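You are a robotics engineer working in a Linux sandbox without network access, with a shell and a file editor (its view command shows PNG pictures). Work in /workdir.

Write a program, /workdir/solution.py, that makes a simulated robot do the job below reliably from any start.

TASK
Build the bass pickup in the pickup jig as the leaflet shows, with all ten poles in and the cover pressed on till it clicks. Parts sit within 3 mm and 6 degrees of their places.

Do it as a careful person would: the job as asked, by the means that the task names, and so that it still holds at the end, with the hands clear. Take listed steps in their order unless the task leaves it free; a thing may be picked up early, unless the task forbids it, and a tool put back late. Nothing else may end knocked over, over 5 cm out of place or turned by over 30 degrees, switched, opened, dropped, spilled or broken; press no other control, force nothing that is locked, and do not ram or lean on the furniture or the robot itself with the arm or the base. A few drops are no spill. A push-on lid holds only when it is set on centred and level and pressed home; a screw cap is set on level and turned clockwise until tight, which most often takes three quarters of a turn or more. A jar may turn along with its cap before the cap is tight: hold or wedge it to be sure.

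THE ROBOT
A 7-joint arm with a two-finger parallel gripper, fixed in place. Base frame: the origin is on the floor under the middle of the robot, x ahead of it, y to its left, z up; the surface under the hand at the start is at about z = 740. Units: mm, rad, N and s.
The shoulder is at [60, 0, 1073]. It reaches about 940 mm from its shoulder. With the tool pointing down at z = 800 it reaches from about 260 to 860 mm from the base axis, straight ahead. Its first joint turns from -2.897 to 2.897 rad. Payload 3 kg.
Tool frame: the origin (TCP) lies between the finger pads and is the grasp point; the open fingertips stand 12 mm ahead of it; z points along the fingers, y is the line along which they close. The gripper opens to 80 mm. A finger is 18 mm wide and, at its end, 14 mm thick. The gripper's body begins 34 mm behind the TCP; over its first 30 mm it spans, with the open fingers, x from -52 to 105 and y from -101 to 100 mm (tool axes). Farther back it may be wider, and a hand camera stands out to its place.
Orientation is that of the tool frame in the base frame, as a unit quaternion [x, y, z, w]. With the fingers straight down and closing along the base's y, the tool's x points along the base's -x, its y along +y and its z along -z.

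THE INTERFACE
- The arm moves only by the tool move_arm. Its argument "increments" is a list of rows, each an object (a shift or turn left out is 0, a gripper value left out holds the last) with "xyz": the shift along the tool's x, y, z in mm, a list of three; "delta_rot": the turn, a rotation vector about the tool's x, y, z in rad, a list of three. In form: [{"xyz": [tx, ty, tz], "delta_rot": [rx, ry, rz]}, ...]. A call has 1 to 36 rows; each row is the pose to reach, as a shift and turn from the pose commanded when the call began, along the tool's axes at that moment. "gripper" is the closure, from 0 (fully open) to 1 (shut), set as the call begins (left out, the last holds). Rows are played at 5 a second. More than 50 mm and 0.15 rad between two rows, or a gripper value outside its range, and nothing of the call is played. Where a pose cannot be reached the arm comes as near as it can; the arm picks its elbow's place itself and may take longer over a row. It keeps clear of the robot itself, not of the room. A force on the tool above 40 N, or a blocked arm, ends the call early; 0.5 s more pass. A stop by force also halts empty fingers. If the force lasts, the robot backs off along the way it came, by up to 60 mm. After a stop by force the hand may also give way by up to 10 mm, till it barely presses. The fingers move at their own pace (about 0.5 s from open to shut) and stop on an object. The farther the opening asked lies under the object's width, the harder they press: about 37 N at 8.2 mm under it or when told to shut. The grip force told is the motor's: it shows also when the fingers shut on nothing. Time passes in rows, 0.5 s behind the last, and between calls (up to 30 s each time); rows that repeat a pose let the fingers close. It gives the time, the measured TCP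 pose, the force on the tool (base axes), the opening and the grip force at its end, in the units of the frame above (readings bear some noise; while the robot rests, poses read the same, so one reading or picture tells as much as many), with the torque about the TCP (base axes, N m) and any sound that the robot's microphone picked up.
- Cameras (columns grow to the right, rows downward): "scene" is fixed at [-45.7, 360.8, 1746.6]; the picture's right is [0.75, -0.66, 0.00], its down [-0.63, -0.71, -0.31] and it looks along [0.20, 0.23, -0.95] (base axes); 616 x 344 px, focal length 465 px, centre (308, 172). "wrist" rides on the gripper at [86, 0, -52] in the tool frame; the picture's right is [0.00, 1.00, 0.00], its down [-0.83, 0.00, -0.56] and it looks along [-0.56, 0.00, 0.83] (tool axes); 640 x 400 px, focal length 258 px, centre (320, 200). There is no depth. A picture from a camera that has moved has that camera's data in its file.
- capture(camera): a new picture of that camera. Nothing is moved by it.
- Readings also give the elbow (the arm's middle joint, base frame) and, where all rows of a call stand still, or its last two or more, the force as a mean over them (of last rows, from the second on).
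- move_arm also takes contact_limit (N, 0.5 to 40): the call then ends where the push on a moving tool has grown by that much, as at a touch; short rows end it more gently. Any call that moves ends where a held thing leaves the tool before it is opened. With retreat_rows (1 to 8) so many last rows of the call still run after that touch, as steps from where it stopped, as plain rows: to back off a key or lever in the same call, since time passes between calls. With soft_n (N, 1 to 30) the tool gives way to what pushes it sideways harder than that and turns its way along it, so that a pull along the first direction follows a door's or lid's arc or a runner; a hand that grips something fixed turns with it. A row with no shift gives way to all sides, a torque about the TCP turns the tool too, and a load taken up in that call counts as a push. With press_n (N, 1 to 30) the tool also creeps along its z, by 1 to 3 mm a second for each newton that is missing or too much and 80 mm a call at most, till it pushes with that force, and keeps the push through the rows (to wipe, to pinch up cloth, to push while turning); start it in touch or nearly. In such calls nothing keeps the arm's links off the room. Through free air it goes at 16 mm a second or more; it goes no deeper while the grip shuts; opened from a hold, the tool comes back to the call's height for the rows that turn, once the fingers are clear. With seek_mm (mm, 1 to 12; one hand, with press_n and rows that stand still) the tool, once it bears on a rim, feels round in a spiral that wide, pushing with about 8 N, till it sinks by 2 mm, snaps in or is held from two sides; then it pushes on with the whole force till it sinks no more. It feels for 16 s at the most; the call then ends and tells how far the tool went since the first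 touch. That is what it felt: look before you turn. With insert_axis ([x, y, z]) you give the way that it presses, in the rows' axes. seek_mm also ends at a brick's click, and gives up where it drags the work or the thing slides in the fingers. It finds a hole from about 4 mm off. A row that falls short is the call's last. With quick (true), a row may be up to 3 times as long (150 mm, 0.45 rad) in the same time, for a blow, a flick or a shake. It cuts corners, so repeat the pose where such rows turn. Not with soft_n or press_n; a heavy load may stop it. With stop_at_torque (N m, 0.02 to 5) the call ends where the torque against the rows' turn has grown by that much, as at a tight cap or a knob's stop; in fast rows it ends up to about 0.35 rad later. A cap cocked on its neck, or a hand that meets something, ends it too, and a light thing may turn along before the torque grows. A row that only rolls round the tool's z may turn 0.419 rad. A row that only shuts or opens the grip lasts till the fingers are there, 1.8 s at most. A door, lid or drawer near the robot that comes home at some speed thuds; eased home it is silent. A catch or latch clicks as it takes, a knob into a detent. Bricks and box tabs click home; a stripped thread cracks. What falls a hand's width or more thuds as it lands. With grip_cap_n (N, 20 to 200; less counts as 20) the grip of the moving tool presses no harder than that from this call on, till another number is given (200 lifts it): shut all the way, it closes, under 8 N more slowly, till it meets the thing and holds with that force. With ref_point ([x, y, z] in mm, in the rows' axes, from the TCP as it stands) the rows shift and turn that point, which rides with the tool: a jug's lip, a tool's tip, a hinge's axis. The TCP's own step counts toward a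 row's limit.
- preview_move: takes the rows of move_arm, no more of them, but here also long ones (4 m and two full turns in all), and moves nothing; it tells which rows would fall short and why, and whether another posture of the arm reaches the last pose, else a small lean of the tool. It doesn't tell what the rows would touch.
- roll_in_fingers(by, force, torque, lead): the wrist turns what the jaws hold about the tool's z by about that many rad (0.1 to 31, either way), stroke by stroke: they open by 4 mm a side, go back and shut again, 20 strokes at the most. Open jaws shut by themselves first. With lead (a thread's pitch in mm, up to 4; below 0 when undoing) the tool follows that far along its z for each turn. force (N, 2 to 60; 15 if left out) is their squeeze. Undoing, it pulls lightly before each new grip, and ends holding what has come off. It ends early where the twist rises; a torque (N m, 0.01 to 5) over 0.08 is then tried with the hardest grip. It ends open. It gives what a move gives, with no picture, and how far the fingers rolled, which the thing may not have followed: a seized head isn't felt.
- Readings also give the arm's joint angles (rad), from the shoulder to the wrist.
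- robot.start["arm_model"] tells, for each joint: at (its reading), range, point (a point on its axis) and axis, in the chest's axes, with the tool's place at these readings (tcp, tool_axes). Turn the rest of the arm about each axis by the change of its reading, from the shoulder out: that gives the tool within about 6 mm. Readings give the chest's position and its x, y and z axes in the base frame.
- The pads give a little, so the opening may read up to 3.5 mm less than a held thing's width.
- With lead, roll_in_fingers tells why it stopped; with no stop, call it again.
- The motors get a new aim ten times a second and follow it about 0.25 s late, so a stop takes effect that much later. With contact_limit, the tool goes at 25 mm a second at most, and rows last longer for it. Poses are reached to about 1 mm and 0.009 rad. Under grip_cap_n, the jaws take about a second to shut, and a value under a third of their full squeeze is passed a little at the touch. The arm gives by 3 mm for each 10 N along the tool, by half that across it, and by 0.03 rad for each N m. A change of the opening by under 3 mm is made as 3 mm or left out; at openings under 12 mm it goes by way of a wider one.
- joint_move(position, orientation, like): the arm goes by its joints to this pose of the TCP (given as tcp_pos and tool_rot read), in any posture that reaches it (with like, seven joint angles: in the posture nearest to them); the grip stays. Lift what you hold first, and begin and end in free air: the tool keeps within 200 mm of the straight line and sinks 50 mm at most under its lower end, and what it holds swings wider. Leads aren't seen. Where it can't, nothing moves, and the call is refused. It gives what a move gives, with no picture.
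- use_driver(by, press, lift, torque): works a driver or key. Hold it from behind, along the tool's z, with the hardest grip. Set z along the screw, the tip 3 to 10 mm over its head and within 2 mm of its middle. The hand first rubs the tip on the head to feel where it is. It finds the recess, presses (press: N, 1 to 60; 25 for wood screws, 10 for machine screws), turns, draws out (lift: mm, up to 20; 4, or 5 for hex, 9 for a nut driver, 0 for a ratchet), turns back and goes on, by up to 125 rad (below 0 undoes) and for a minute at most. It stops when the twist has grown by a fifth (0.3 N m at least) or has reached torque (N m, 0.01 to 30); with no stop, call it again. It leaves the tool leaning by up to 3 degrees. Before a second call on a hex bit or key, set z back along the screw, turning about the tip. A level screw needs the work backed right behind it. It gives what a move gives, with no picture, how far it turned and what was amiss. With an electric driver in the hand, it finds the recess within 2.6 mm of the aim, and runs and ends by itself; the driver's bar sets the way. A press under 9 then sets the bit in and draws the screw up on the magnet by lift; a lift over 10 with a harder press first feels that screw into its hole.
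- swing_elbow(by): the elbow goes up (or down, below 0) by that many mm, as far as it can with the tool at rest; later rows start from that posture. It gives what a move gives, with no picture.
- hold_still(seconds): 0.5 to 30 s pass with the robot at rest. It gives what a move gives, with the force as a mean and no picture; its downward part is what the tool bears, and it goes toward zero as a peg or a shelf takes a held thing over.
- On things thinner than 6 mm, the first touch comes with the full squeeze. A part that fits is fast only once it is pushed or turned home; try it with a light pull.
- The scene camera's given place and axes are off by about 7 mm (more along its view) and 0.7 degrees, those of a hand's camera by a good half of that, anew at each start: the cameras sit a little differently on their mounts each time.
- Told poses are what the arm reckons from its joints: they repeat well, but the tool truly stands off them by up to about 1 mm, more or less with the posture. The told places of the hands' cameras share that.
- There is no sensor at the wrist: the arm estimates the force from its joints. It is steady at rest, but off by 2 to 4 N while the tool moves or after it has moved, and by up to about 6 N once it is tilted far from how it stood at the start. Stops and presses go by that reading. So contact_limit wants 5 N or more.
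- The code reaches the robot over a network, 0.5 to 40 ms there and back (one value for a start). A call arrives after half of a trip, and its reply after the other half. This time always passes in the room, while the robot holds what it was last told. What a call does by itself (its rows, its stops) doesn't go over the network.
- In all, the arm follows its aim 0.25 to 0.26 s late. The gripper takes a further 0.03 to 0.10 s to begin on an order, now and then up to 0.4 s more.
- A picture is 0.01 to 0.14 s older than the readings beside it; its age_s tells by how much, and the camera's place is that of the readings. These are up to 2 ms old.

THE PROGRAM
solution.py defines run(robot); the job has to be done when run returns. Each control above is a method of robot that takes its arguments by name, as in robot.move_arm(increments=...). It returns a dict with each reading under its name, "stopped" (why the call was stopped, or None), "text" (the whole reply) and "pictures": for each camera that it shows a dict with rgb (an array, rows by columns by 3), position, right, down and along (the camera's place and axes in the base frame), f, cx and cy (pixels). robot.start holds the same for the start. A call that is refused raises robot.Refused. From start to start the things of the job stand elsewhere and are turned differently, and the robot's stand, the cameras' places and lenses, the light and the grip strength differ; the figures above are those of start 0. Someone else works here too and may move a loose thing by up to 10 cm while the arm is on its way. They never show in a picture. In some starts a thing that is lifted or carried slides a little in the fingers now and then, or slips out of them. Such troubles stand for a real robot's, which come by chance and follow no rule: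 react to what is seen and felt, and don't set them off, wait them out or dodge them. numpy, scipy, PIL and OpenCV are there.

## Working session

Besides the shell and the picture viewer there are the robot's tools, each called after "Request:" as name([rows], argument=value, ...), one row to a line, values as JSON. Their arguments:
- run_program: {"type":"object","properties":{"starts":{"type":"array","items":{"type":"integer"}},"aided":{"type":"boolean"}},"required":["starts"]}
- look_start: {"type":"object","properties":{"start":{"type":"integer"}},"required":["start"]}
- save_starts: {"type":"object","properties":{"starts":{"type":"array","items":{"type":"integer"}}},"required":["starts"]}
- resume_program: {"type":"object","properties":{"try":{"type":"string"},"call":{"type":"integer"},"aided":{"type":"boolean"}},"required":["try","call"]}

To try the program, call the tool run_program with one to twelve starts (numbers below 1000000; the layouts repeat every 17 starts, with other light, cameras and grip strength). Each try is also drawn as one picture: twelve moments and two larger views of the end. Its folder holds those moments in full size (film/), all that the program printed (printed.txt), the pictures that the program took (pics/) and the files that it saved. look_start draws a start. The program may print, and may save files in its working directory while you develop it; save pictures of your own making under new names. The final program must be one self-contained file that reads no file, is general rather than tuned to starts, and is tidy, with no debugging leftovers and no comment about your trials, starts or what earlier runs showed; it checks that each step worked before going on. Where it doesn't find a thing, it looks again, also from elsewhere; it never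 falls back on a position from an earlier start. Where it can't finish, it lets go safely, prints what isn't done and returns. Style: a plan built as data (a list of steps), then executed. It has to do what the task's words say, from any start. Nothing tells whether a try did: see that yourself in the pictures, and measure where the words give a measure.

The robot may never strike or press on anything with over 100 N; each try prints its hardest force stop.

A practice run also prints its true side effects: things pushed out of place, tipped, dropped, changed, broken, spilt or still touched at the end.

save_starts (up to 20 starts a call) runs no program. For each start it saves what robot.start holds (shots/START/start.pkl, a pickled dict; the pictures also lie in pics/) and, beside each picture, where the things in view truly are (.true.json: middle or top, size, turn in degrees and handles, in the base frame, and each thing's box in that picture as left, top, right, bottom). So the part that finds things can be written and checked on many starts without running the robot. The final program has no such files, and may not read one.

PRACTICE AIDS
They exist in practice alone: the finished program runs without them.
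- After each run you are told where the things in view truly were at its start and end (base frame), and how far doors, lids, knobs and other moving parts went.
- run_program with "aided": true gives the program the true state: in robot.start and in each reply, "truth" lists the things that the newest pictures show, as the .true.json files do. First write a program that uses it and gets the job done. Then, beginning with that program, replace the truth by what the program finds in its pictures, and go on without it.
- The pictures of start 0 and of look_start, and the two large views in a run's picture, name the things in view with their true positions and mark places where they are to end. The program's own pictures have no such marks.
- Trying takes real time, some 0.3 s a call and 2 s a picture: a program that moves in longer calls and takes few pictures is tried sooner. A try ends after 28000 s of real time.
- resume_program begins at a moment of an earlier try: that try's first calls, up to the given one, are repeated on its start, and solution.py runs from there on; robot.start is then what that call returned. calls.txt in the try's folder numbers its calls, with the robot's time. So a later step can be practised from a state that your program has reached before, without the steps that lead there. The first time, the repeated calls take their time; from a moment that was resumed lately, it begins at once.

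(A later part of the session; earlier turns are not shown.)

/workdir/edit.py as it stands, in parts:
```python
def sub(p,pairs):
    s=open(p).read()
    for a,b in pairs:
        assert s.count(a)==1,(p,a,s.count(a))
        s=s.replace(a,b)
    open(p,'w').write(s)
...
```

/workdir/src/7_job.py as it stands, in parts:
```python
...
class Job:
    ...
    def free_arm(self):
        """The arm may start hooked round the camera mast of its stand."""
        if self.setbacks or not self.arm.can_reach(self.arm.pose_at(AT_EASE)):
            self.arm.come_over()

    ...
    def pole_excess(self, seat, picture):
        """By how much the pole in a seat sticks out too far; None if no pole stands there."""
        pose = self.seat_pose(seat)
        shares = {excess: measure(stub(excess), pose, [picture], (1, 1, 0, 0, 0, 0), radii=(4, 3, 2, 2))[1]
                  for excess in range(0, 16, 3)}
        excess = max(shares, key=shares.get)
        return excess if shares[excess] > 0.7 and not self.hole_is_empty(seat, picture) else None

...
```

```bash
cd /workdir && rm -rf src_047 && cp -r src src_047 && python3 - <<'EOF'
from edit import sub
sub('src/7_job.py',[("shares[excess] > 0.7 and","shares[excess] > 0.6 and")])
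EOF
./build.sh && awk 'length>120' solution.py | wc -l; python3 -m pyflakes solution.py 2>&1 | head; python3 -c "import solution"; grep -n "open(\|pickle\|truth" solution.py; cat src/4_bench.py src/5_arm.py src/6_plan.py
```

```text
0
python3.13: No module named pyflakes
# ---------------------------------------------------------------------------- the work place

class Thing:
    """A shape at a pose."""

    def __init__(self, shape, pose):
        self.shape, self.pose = shape, pose

    @property
    def body(self):
        return apply(self.pose, self.shape.body)

    def distance(self, points):
        """How far the points are outside the thing, taken as a cylinder or a box; below 0 inside it."""
        local, half_height = apply(inv(self.pose), points), self.shape.height / 2
        if self.shape is POLE:
            radial = np.linalg.norm(local[..., :2], axis=-1)
            over = np.stack([radial - POLE_RADIUS, np.abs(local[..., 2]) - half_height], -1)
        else:
            over = np.abs(local - [0, 0, half_height]) - [*self.shape.half, half_height]
        return np.linalg.norm(np.maximum(over, 0), axis=-1) + np.minimum(over.max(axis=-1), 0)


def lying(pose):
    return 45 < tilt(pose) < 135


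def greyness(layer, wood):
    """0 for the bench's wood, about 1 for steel or paper, below 0 for darker wood."""
    return (wood[1] + wood[2] - layer[..., 1] - layer[..., 2]) / 0.86


def spot_poles(pictures, grid, z, wood, things, glossy):
    """The poles on a surface at height z, as (score, pose).

    Only what faces up on a pole looks grey: a disc if it stands, a bar if it lies. Other grey
    nearby counts against it, but a single neighbour only so much. Glossy things are left out.
    """
    x, y = np.meshgrid(*[np.arange(-16, 16.1, grid.cell)] * 2)
    found = []
    for level, yaws in ((POLE_LENGTH, [None]), (1.4 * POLE_RADIUS, range(0, 180, 12))):
        taller = [thing.body for thing in things if thing.body[:, 2].max() > grid.pose[2, 3] + z + level]
        layer = grid.mosaic(pictures, z + level, taller)
        grey = greyness(layer, wood) * (layer[..., 1] > wood[1] - 0.9)
        grey = np.maximum(cv2.GaussianBlur(grey, (0, 0), 0.8 / grid.cell), 0)
        grey[grid.footprint([thing.body for thing in glossy], 3) > 0] = 0
        around = grey * (grid.footprint([thing.body for thing in things if thing.shape in (POLE, PLATE)], 3) == 0)
        for yaw in yaws:
            if yaw is None:
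                outside = np.hypot(x, y) - POLE_RADIUS
                pose = shift(z=z + POLE_LENGTH / 2)
            else:
                along, across, _ = np.abs(apply(turn("z", -yaw), np.dstack([x, y, 0 * x]))).transpose(2, 0, 1)
                outside = np.maximum(along - POLE_LENGTH / 2, across - 0.85 * POLE_RADIUS)
                pose = shift(z=z + POLE_RADIUS) @ turn("z", yaw) @ turn("y", 90)
            core, ring = np.uint8(outside < -2.2), np.uint8(np.abs(outside - 3.2) < 0.6)
            background = np.minimum(cv2.dilate(around, ring), 0.15 + 1.3 * cv2.filter2D(around, -1, ring / ring.sum()))
            score = cv2.GaussianBlur(cv2.erode(grey, core) - background, (0, 0), 0.7 / grid.cell)
            for row, column in np.argwhere((score > 0.1) & (score == cv2.dilate(score, np.ones((7, 7), np.uint8)))):
                spot = grid.at(column, row) @ pose
                found.append((float(score[row, column]), spot if lying(spot) else shift(*spot[:3, 3])))
    best = []
    for score, pose in sorted(found, key=lambda spot: -spot[0]):
        if all(gap(pose, other) > 8.5 for _, other in best):
            best.append((score, pose))
    return best


def calibrate(pictures, jig):
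    """The camera's true pose on the hand and the jig's pose, from pictures of the jig from several sides.

    At first each picture is shifted by itself to where it shows the jig; then all have to agree.
    """
    def sight(index, picture):
        def place(x):
            tool = picture.tool @ shift(*x[12 + 3 * index:15 + 3 * index])
            return inv(tool @ nudge(x[:6]) @ NOMINAL_EYE) @ jig @ nudge(x[6:12])
        return picture, JIG.outlines, picture.open_view(picture.fingers), place

    def offset(picture):
        (_, seen), = match(JIG, [picture], Grid(jig, 130, 95, 2))
        return picture.tool[:3, :3].T @ (jig - seen)[:3, 3]

    sights = [sight(*item) for item in enumerate(pictures)]
    change = np.concatenate([np.zeros(12), *map(offset, pictures)])
    for slack, radii in ((10, (16, 12, 10, 6, 4)), (0.1, (6, 4, 3, 2, 2))):
        spread = [5, 5, 8, 0.6, 0.6, 0.6, 10, 10, 10, 0, 0, 3] + [slack] * 3 * len(pictures)
        change, quality = fit(sights, spread, radii, change)
    if min(share for share, _ in quality) < 0.55:
        raise Trouble("the pictures of the jig don't agree")
    return nudge(change[:6]) @ NOMINAL_EYE, jig @ nudge(change[6:12])


class Bench:
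    """What is known of the work place: the jig, the parts in it, the loose parts and all else."""

    CLUTTER_HEIGHT, LEAFLET_HEIGHT, LEAFLET_LEAN = 36, 280, np.radians(28)
    PARTS = {BLOCK: 1, PLATE: 1, COIL: 2, FALLEN_COIL: 2, COVER: 1, POLE: 10}

    def __init__(self, jig):
        self.jig, self.level, self.back = Thing(JIG, jig), jig[2, 3], heading(jig[:, 1])
        self.fixed = [self.jig] + [Thing(STOP, jig @ shift(45.2 * i, 20.7 * j)) for i, j in CORNERS]
        self.built, self.loose, self.rest, self.no_poles, self.maybe_poles = {}, [], [], [], []
        self.grid = self.wood = self.off_clutter = self.leaflet_foot = None

    @property
    def things(self):
        return self.fixed + self.rest + list(self.built.values()) + self.loose

    def every(self, shape):
        return [thing for thing in self.things if thing.shape.name == shape.name]

    def parts(self, shape):
        return [thing for thing in self.every(shape) if thing in self.loose]

    def missing(self, shape):
        return self.PARTS[shape] - len(self.every(shape))

    def survey(self, pictures, half_x, half_y):
        """Finds all that lies loose within a rectangle about the jig."""
        self.grid = Grid(self.jig.pose, half_x, half_y, 1)
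        coarse = Grid(self.jig.pose, half_x, half_y, 2.5)
        self.wood = np.median(coarse.mosaic(pictures, 0), axis=(0, 1))
        self.loose = []
        for shape in (BLOCK, PLATE, COIL, FALLEN_COIL, COVER):
            self.find_parts(shape, pictures, coarse)
        for plate in self.parts(PLATE):
            if not self.rest and abs(plate.pose[2, 3] - self.level - RAIL.height) < 3:
                foot = shift(*plate.pose[:2, 3], self.level) @ turn("z", heading(plate.pose[:, 0]))
                self.rest = [Thing(RAIL, foot @ shift(-36)), Thing(RAIL, foot @ shift(36)), Thing(TIE, foot)]
        self.find_poles(pictures)
        self.map_clutter(pictures)

    def find_parts(self, shape, pictures, grid):
        """Looks for the missing parts of a shape: level on the bench or the rest, then askew on other things."""
        level, askew = ((5, 5, 0, 0, 0, 5), [0]), ((5, 5, 3, 4, 3, 5), [0, -12, 12])
        heights = [(RAIL.height, level)] * (shape is PLATE) + [(0, level)] + [(z, askew) for z in (16, 7, 25, 34)]
        for z, (spread, slopes) in heights:
            if not self.missing(shape):
                return
            guesses = [guess @ nudge([x, 0, shape.height, roll, pitch, 0]) @ shift(z=-shape.height)
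                       for _, guess in match(shape, pictures, grid, 3 * self.PARTS[shape], z)
                       for x, roll, pitch in product(HOLES[1:-1] if shape is COIL else [0], slopes, slopes)]
            found = [measure(shape.outlines, guess, pictures, spread, radii=(9, 6, 4, 3, 3)) for guess in guesses]
            for pose, share in sorted(found, key=by_share, reverse=True):
                middle = apply(pose, [0, 0, shape.height / 2])
                taken = any(thing.distance(middle) < 0 for thing in [self.jig] + self.every(shape))
                sure = share > 0.75 if shape is FALLEN_COIL else share > 0.65 and self.has_colour(shape, pose, pictures)
                if sure and self.missing(shape) and not taken:
                    self.loose.append(Thing(shape, levelled(pose) if tilt(pose) < 3 else pose))

    def has_colour(self, shape, pose, pictures):
        """Whether the top that is seen at a pose has the shape's colour rather than another part's."""
        seen = np.median(Grid(pose, 26, 9, 2).mosaic(pictures, shape.height), axis=(0, 1)) - self.wood

        def difference(other):
            colour = tones(170 * np.array(other.paint[0][1])) - tones([170] * 3)
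            return np.linalg.norm((seen - colour) * [1, 0.6, 0.6])

        return shape is BLOCK or shape is min((PLATE, COIL, COVER), key=difference)

    def find_poles(self, pictures):
        """Looks for the missing poles on the bench and on top of the jig, the block and the coils.

        Only clear finds on the bench count at once; the others want a closer look.
        """
        bases = [thing for thing in self.things if thing.shape in (JIG, BLOCK, COIL)]
        screws = [self.jig.pose @ shift(74 * i, 39 * j) for i, j in CORNERS]
        glossy = self.parts(PLATE) + self.parts(COVER)
        spots, self.maybe_poles = [], []
        for base in [None] + bases:
            grid = Grid(levelled(base.pose), 100, 65, 1) if base else self.grid
            z = base.shape.height if base else 0
            for score, pose in spot_poles(pictures, grid, z, self.wood, self.things, glossy):
                under = [thing for thing in bases if thing.distance(np.r_[pose[:2, 3], thing.pose[2, 3] + 1]) < 0.5]
                known = screws + [thing.pose for thing in self.things if thing.shape is POLE and not lying(pose)]
                if max(under, key=lambda thing: thing.body[:, 2].max(), default=None) is base:
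                    if min(gap(pose, other) for other in known) > 5:
                        spots.append((score - 0.05 * sum(gap(pose, other) < 10 for other in self.no_poles), pose, base))
        for score, pose, base in sorted(spots, key=lambda spot: -spot[0]):
            if score > 0.45 and not base and all(gap(pose, other) > 10 for other in self.no_poles):
                if self.lacks_pole(pose):
                    self.loose.append(Thing(POLE, pose))
            elif score > 0.18:
                self.maybe_poles.append(Thing(POLE, pose))

    def lacks_pole(self, pose):
        """Whether a pole is still missing that could be at a pose."""
        return self.missing(POLE) > 0 and all(gap(pose, pole.pose) > 8.5 for pole in self.parts(POLE))

    def map_clutter(self, pictures):
        """Maps what is neither bare bench nor a known thing, and the foot of the leaning leaflets."""
        bodies = [thing.body for thing in self.things]
        layer = self.grid.mosaic(pictures, 0)
        paper = ((greyness(layer, self.wood) > 0.3) & (layer[..., 0] > self.wood[0] - 0.5)).astype(np.uint8)
        paper = cv2.morphologyEx(paper, cv2.MORPH_OPEN, np.ones((9, 61), np.uint8))
        paper[self.grid.footprint(bodies, 15) > 0] = 0
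        paper[self.grid.ys < 100] = 0
        foot = np.where(paper.any(axis=0), self.grid.ys[paper.argmax(axis=0)], 1000)
        self.leaflet_foot = cv2.erode(foot[None], np.ones((1, 61), np.uint8))[0]
        layer = self.grid.mosaic(pictures, 8, bodies)
        odd = np.linalg.norm(cv2.GaussianBlur(layer - self.wood, (0, 0), 1.2) * [0.25, 1, 1], axis=2) > 0.3
        odd &= (self.grid.footprint(bodies, 4) == 0) & (self.grid.ys[:, None] < self.leaflet_foot - 8)
        odd = cv2.dilate(cv2.morphologyEx(odd.astype(np.uint8), cv2.MORPH_OPEN, disc(1)), disc(3))
        self.off_clutter = cv2.distanceTransform(1 - odd, cv2.DIST_L2, 5)

    def clearance(self, points, without=()):
        """How near the points come to anything but the bench top itself."""
        middle = points.mean(axis=0)
        reach = np.linalg.norm(points - middle, axis=1).max() + 30
        distances = [thing.distance(points) for thing in self.things if thing not in without
                     and np.linalg.norm(thing.pose[:3, 3] - middle) < reach + sum(thing.shape.half)]
        if self.grid is not None:
            cells, height = self.grid.cells(points), points[:, 2] - self.level
            column, row = np.clip(cells.round().astype(int), 0, np.array(self.off_clutter.shape[::-1]) - 1).T
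            behind = cells[:, 1] + self.grid.ys[0] - self.leaflet_foot[column]
            off_leaflet = height * np.sin(self.LEAFLET_LEAN) - behind * np.cos(self.LEAFLET_LEAN)
            distances.append(np.maximum(off_leaflet, height - self.LEAFLET_HEIGHT))
            distances.append(np.hypot(self.off_clutter[row, column], np.maximum(height - self.CLUTTER_HEIGHT, 0)))
        return np.min(distances, initial=30.0)


# ---------------------------------------------------------------------------- moving

SHOULDER = np.array([60.0, 0.0, 1073.0])
AT_EASE = [0.9, 0.1, 0, 2.0, 0, 0.9, 0]  # joint angles in rad


def bearing(position):
    return heading(np.asarray(position)[:2] - SHOULDER[:2])


def lean_and_yaw(pose):
    """A tool pose as the lean from upright (rotation vector) and the yaw, counted as the wrist winds."""
    axis = np.cross([0, 0, -1], pose[:3, 2])
    lean = axis / max(np.linalg.norm(axis), 1e-9) * np.degrees(np.arccos(np.clip(-pose[2, 2], -1, 1)))
    yaw = heading(-(nudge([0, 0, 0, *-lean]) @ pose)[:3, 0])
    middle = bearing(pose[:3, 3] - 200 * pose[:3, 2]) + 45
    return lean, middle + wrap(yaw - middle)


def strain(pose):
    """How near a tool pose is to the arm's limits: 0 is at ease, from 1 on it is out of reach."""
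    flange = pose[:3, 3] - 207 * pose[:3, 2] - SHOULDER
    outward = flange - (flange @ pose[:3, 2]) * pose[:3, 2]
    stretch = np.linalg.norm(flange - 88 * outward / np.linalg.norm(outward))
    wound = abs(lean_and_yaw(pose)[1] - bearing(flange + SHOULDER) - 45)
    return max(0.0, (stretch - 690) / 24, (260 - stretch) / 50, (wound - 135) / 20)


def path(start, end, stride, twist=7.5):
    """Poses on the straight way from start to end, at most stride mm and twist degrees apart."""
    (lean_a, yaw_a), (lean_b, yaw_b) = lean_and_yaw(start), lean_and_yaw(end)
    way = end[:3, 3] - start[:3, 3]
    angle = np.linalg.norm(lean_b - lean_a) + abs(yaw_b - yaw_a)
    count = int(max(np.linalg.norm(way) / stride, angle / twist)) + 1
    return [shift(*(start[:3, 3] + t * way)) @ nudge([0, 0, 0, *(lean_a + t * (lean_b - lean_a))])
            @ hand_pose((0, 0, 0), yaw_a + t * (yaw_b - yaw_a)) for t in np.arange(1, count + 1) / count]


class Arm:
    """Moves the tool to poses in the base frame and keeps track of the commanded pose."""

    def __init__(self, robot):
        self.robot, self.reading, self.eye = robot, robot.start, NOMINAL_EYE
        self.aim, self.held_width, self.clicked = self.tool, 0, False

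    @property
    def tool(self):
        pose = shift(*self.reading["tcp_pos"])
        pose[:3, :3] = Rotation.from_quat(self.reading["tool_rot"]).as_matrix()
        return pose

    @property
    def opening(self):
        return self.reading["grip_width"]

    @property
    def twisted(self):
        """Whether the first and the third joint have wound against each other."""
        return abs(self.reading["joint angles"][2]) > 1.0

    def pose_at(self, angles):
        """The tool's pose at these joint angles."""
        model, pose = self.robot.start["arm_model"], shift(*self.robot.start["chest position"])
        for point, axis, change in zip(model["point"], model["axis"], np.degrees(np.subtract(angles, model["at"]))):
            pose = pose @ nudge([*point, *np.multiply(axis, change)]) @ inv(shift(*point))
        tool = shift(*model["tcp"])
        tool[:3, :3] = np.transpose(model["tool_axes"])
        return pose @ tool

    def joint_move(self, pose, like):
        """Goes to a pose by the joints, in the posture nearest to one, if there is a way."""
        with suppress(self.robot.Refused):
            self.reading = self.robot.joint_move(position=pose[:3, 3].tolist(), like=[float(angle) for angle in like],
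                                                 orientation=Rotation.from_matrix(pose[:3, :3]).as_quat().tolist())
            self.aim = self.tool

    def untwist(self, pose):
        self.joint_move(pose, [np.radians(bearing(pose[:3, 3])), *AT_EASE[1:]])

    def come_over(self):
        """Turns a little to the left, stretches the elbow, stands upright and comes down in front."""
        turned = np.add(self.reading["joint angles"], [0.2, 0, 0, 0, 0, 0, 0])
        stretched, upright = [*turned[:3], 0.8, *turned[4:]], [0.9, 0, 0, 0.6, 0, 1.5, turned[6]]
        for posture in (turned, stretched, upright, AT_EASE):
            for angles in np.linspace(self.reading["joint angles"], posture, 3)[1:]:
                self.joint_move(self.pose_at(angles), angles)
        if np.abs(np.subtract(self.reading["joint angles"], AT_EASE)).max() > 0.8:
            raise Trouble("the arm found no way to the front")

    def rows(self, poses):
        steps = [inv(self.aim) @ pose for pose in poses]
        return [{"xyz": step[:3, 3].tolist(), "delta_rot": Rotation.from_matrix(step[:3, :3]).as_rotvec().tolist()}
                for step in steps]

    def preview(self, *waypoints):
        poses = [pose for a, b in zip((self.aim, *waypoints), waypoints) for pose in path(a, b, 200, 60)]
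        return self.robot.preview_move(increments=self.rows(poses))["text"]

    def can_reach(self, *waypoints):
        return "every row is in reach" in self.preview(*waypoints)

    def meets_body(self, pose):
        return "robot's body" in self.preview(pose)

    def play(self, poses, **options):
        """Plays the poses as one call; tells whether it was stopped early."""
        self.reading = self.robot.move_arm(increments=self.rows(poses), **options)
        stopped, text = bool(self.reading["stopped"]), self.reading["text"]
        self.clicked |= bool(re.search("heard:.*(snap|click)", text))
        if "now the measured one" in text or "press_n" in options:
            self.aim = self.tool
        elif stopped or "out of reach" in text:
            self.aim = min(poses, key=lambda pose: np.abs((pose - self.tool) * [300, 300, 300, 1]).sum()).copy()
            self.aim[:3, 3] = self.tool[:3, 3]
        else:
            self.aim = poses[-1].copy()
        if self.opening < self.held_width - 4.5:
            self.held_width = 0
            raise Trouble("the part slipped out of the fingers")
        return stopped

    def glide(self, poses, **options):
        """Plays poses along which nothing should be in the way."""
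        for first in range(0, len(poses), 36):
            if self.play(poses[first:first + 36], **options):
                raise Trouble(f"the arm was stopped ({self.reading['stopped']})")

    def go(self, *waypoints, stride=35, opening=None):
        """Goes through free air from pose to pose and comes to rest at the last."""
        poses = [pose for a, b in zip((self.aim, *waypoints), waypoints) for pose in path(a, b, stride) + [b]]
        self.glide(poses, **({} if opening is None else {"gripper": 1 - opening / 80}))
        self.arrive()
        miss = inv(self.aim) @ self.tool
        self.aim = self.aim @ nudge(np.r_[miss[:3, 3], Rotation.from_matrix(miss[:3, :3]).as_rotvec(True)] * 0.3)

    def arrive(self):
        """Makes up for a miss of the aim in free air."""
        target = self.aim
        for settled in (False, True, False, True):
            if np.linalg.norm((self.tool - target)[:3, 3]) < 1.4:
                break
            if settled:
                self.aim = self.tool
            self.glide(path(self.aim, target, 4)[:33] + [target] * 2)

    def lower(self, target, slow_from, force=7):
        """Goes down to a pose, the last mm slowly, and stops at a touch; gives by how much it fell short."""
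        poses = path(self.aim, raised(target, slow_from), 4, 2) + path(raised(target, slow_from), target, 1.5)
        touched = any(self.play(poses[first:first + 36], contact_limit=force) for first in range(0, len(poses), 36))
        short = self.tool[2, 3] - target[2, 3]
        return short if touched or short > 1.4 else 0

    def feel_in(self, width):
        """Feels round on a rim till the held thing sinks in."""
        down = self.aim[:3, :3].T @ [0, 0, -1]
        self.play([self.aim] * 2, press_n=8, seek_mm=width, insert_axis=down.tolist())

    def grip(self, width):
        self.play([self.aim] * 6, gripper=1, grip_cap_n=30)
        if not width - 3.6 < self.opening < width + 1.5:
            raise Trouble(f"the fingers closed to {self.opening:.1f} mm instead of {width}")
        self.held_width = width

    def release(self, opening):
        self.held_width = 0
        self.play([self.aim] * 3, gripper=1 - min(opening, 80) / 80)

    def look(self):
        data = self.robot.capture(camera="wrist")["pictures"]["wrist"]
        return Picture(data, self.reading["tcp_pos"], self.opening, self.eye)


def viewpoint(point, yaw, pitch, distance):
    """A tool pose in reach from which the camera sees a point at that distance, just clear of the fingers."""
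    poses = [hand_pose((0, 0, 0), yaw, pitch + more) for more in range(0, 45, 5)]
    poses = [shift(*(point - apply(pose @ NOMINAL_EYE, [0, -0.1 * distance, distance]))) @ pose for pose in poses]
    return min(poses, key=lambda pose: max(strain(pose), 0.7))


# ---------------------------------------------------------------------------- choosing how to hold

# An option is a tool pose with the fingers' opening there. For a grasp, width is what the fingers
# close on; a makeshift one only serves to move the thing to a better place, and swing is the change
# of pitch that brings a lying pole upright.
Option = namedtuple("Option", "cost pose opening width makeshift swing", defaults=(0, False, 0))
SHALLOW = 3.8


def fingers_at(pose, opening):
    return apply(pose, np.vstack(on_both_fingers(FINGER_POINTS, opening)))


def tips_at(point, yaw, pitch, roll, offset=0.0):
    """The tool pose that puts the point between the fingers' ends, offset mm towards the camera."""
    return hand_pose(point, yaw, pitch, roll) @ shift(-offset, 0, -TIP)


def above(pose, opening, level):
    """The pose, raised if need be so that no fingertip is under a level."""
    return raised(pose, max(0, level - fingers_at(pose, opening)[:, 2].min()))


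def part_grasps(thing, depth, level):
    """Grasps across a part, with the fingertips depth mm under its top or, second best, less."""
    width, height = 2 * thing.shape.half[1], thing.shape.height
    leans = product((0, 8, -8, 16, -16, 26, -26), (0, 3, -3, 7, -7, 12, -12, 18, -18))
    for (pitch, roll), flip, along in product(leans, (0, 180), (0, -10, 10, -22, 22, -34, 34)):
        makeshift = abs(roll) > 3 or abs(along) > 10 or abs(pitch) > (16 if depth > SHALLOW else 0)
        for sink, extra in ((max(depth, 8) if makeshift else depth, 0), (min(SHALLOW, height - 0.9), 1.5)):
            slant = width / 2 * abs(np.sin(np.radians(roll)))
            wanted = thing.pose @ tips_at((along, 0, height - sink - slant), flip, pitch, roll)
            pose = above(wanted, width, level + 0.8)
            if sink + PAD * abs(np.sin(np.radians(pitch))) - (pose - wanted)[2, 3] > 1.5:
                cost = abs(pitch) / 12 + abs(roll) / 3 + abs(along) / 12 + 2 * makeshift + extra
                yield Option(cost, pose, width + 14, width, makeshift)
                yield Option(cost + 0.6, pose, width + 7, width, makeshift)


@cache
def round_grasps():
    """Grasps by the upper end of a pole that stands with its centre at the origin."""
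    choices = product(range(0, 360, 6), (0, 8, 16, 24), (0, -3, 3, -5.2, 5.2, -6.5, 6.5), (20, 15))
    return [Option(pitch / 12 + (offset / 4) ** 2 + (opening < 20) * 0.5, tips_at((0, 0, 2.5), yaw, pitch, 0, offset),
                   opening, 2 * POLE_RADIUS, abs(offset) > 6) for yaw, pitch, offset, opening in choices]


def standing_grasps(thing):
    place = shift(*thing.pose[:3, 3])
    return [option._replace(pose=place @ option.pose) for option in round_grasps()]


def swinging_grasps(thing):
    """Slanted grasps of a lying pole that leave its foot free, so that it can be swung upright."""
    middle, axis = thing.pose[:3, 3], heading(thing.pose[:, 2])
    pitches = ((28, 3), (22, 3.5), (16, 4.5), (-45, 3.5), (-38, 4.5))
    for flip, roll, opening, (pitch, cost) in product((0, 180), (0, 5, -5, 10, -10), (22, 15), pitches):
        pose = hand_pose((0, 0, 0), axis + flip, pitch, roll)
        corners = apply(pose, [(-PAD, 0, TIP), (PAD, 0, TIP)])
        to_foot = apply(turn("z", axis + flip), [np.sign(pitch), 0, 0])
        pose = shift(*(middle + to_foot * (POLE_LENGTH / 2 - 2.5 - (corners @ to_foot).max()))) @ pose
        cost += abs(roll) / 5 + (opening < 20) * 0.5
        yield Option(cost, low_on(pose, thing), opening, 2 * POLE_RADIUS, True, -90 * np.sign(pitch))


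def freeing_grasps(thing):
    """Grasps of a lying pole, across or by its ends, that only serve to get it out of a tight place."""
    middle, axis = thing.pose[:3, 3], heading(thing.pose[:, 2])
    centre_line = apply(thing.pose, [(0, 0, z) for z in np.linspace(-POLE_LENGTH / 2, POLE_LENGTH / 2, 7)])

    def between_pads(pose, slack):
        x, _, z = apply(inv(pose), centre_line).T
        return (np.abs(x) < PAD) & (z < TIP + slack)

    slants = [(0, 0), (12, 0), (24, 0), (0, 5), (0, -5), (0, 10), (0, -10), (12, 10), (12, -10)]
    offsets = (0, -2, 2, -4.5, 4.5, -6.5, 6.5, -7.5, 7.5)
    for yaw, (pitch, roll), offset, lift in product((axis, axis + 180), slants, offsets, (0, 2.5, 5)):
        cost = 9 + pitch / 12 + abs(roll) / 5 + abs(offset) / 2 + lift
        pose = low_on(tips_at(middle, yaw + 90, pitch, roll, offset), thing, lift)
        if between_pads(pose, 1.5).all():
            yield from (Option(cost + 1, pose, opening, POLE_LENGTH, True) for opening in (33, 26))
        for skew in (0, 12, -12, 24, -24):
            spot = middle + apply(turn("z", yaw), [offset, 0, 0])
            pose = low_on(tips_at(spot, yaw + skew, pitch, roll, offset), thing, lift)
            if between_pads(pose, -0.5).sum() > 1:
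                yield from (Option(cost + abs(skew) / 6, pose, opening, 2 * POLE_RADIUS, True)
                            for opening in (22, 15 + abs(skew) / 5))


def low_on(pose, pole, lift=0.0):
    """The pose at the height where the fingertips just clear what a pole lies on, or by lift mm more."""
    return raised(pose, pole.pose[2, 3] - POLE_RADIUS + 0.8 + lift - fingers_at(pose, 12)[:, 2].min())


def tightness(bench, option, without=()):
    """A cost for coming near things with the hand; infinite if it would touch."""
    hand = apply(option.pose, HAND_POINTS)
    fingers = bench.clearance(fingers_at(option.pose, option.opening), without)
    if fingers < 0.7:
        return np.inf
    body = min(bench.clearance(hand), 2 * (hand[:, 2].min() - bench.level))
    return max(3 / fingers - 0.4, 0) + max(12 / body - 0.6, 0) if body > 6 else np.inf


def ranked(options, further_cost):
    """The options that can be had, the cheapest first; further costs are reckoned only as needed."""
    queue = [(option.cost, index, False, option) for index, option in enumerate(options)]
    heapq.heapify(queue)
    while queue:
        cost, index, complete, option = heapq.heappop(queue)
        if complete:
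            yield option._replace(cost=cost)
        elif (effort := strain(option.pose)) < 1 and (more := further_cost(option)) < np.inf:
            heapq.heappush(queue, (cost + 2 * effort + more, index, True, option))
```

```bash
cd /workdir && python3 - <<'EOF'
from edit import sub
sub('src/7_job.py',[('"""The arm may start hooked round the camera mast of its stand."""','"""Brings the arm to the front if the camera mast of its stand is in its way."""')])
EOF
./build.sh && cp solution.py final_048.py && python3 -c "import solution" && md5sum solution.py
```

```text
24a7fd52682b8cd111bcbaf24a80d149  solution.py
```

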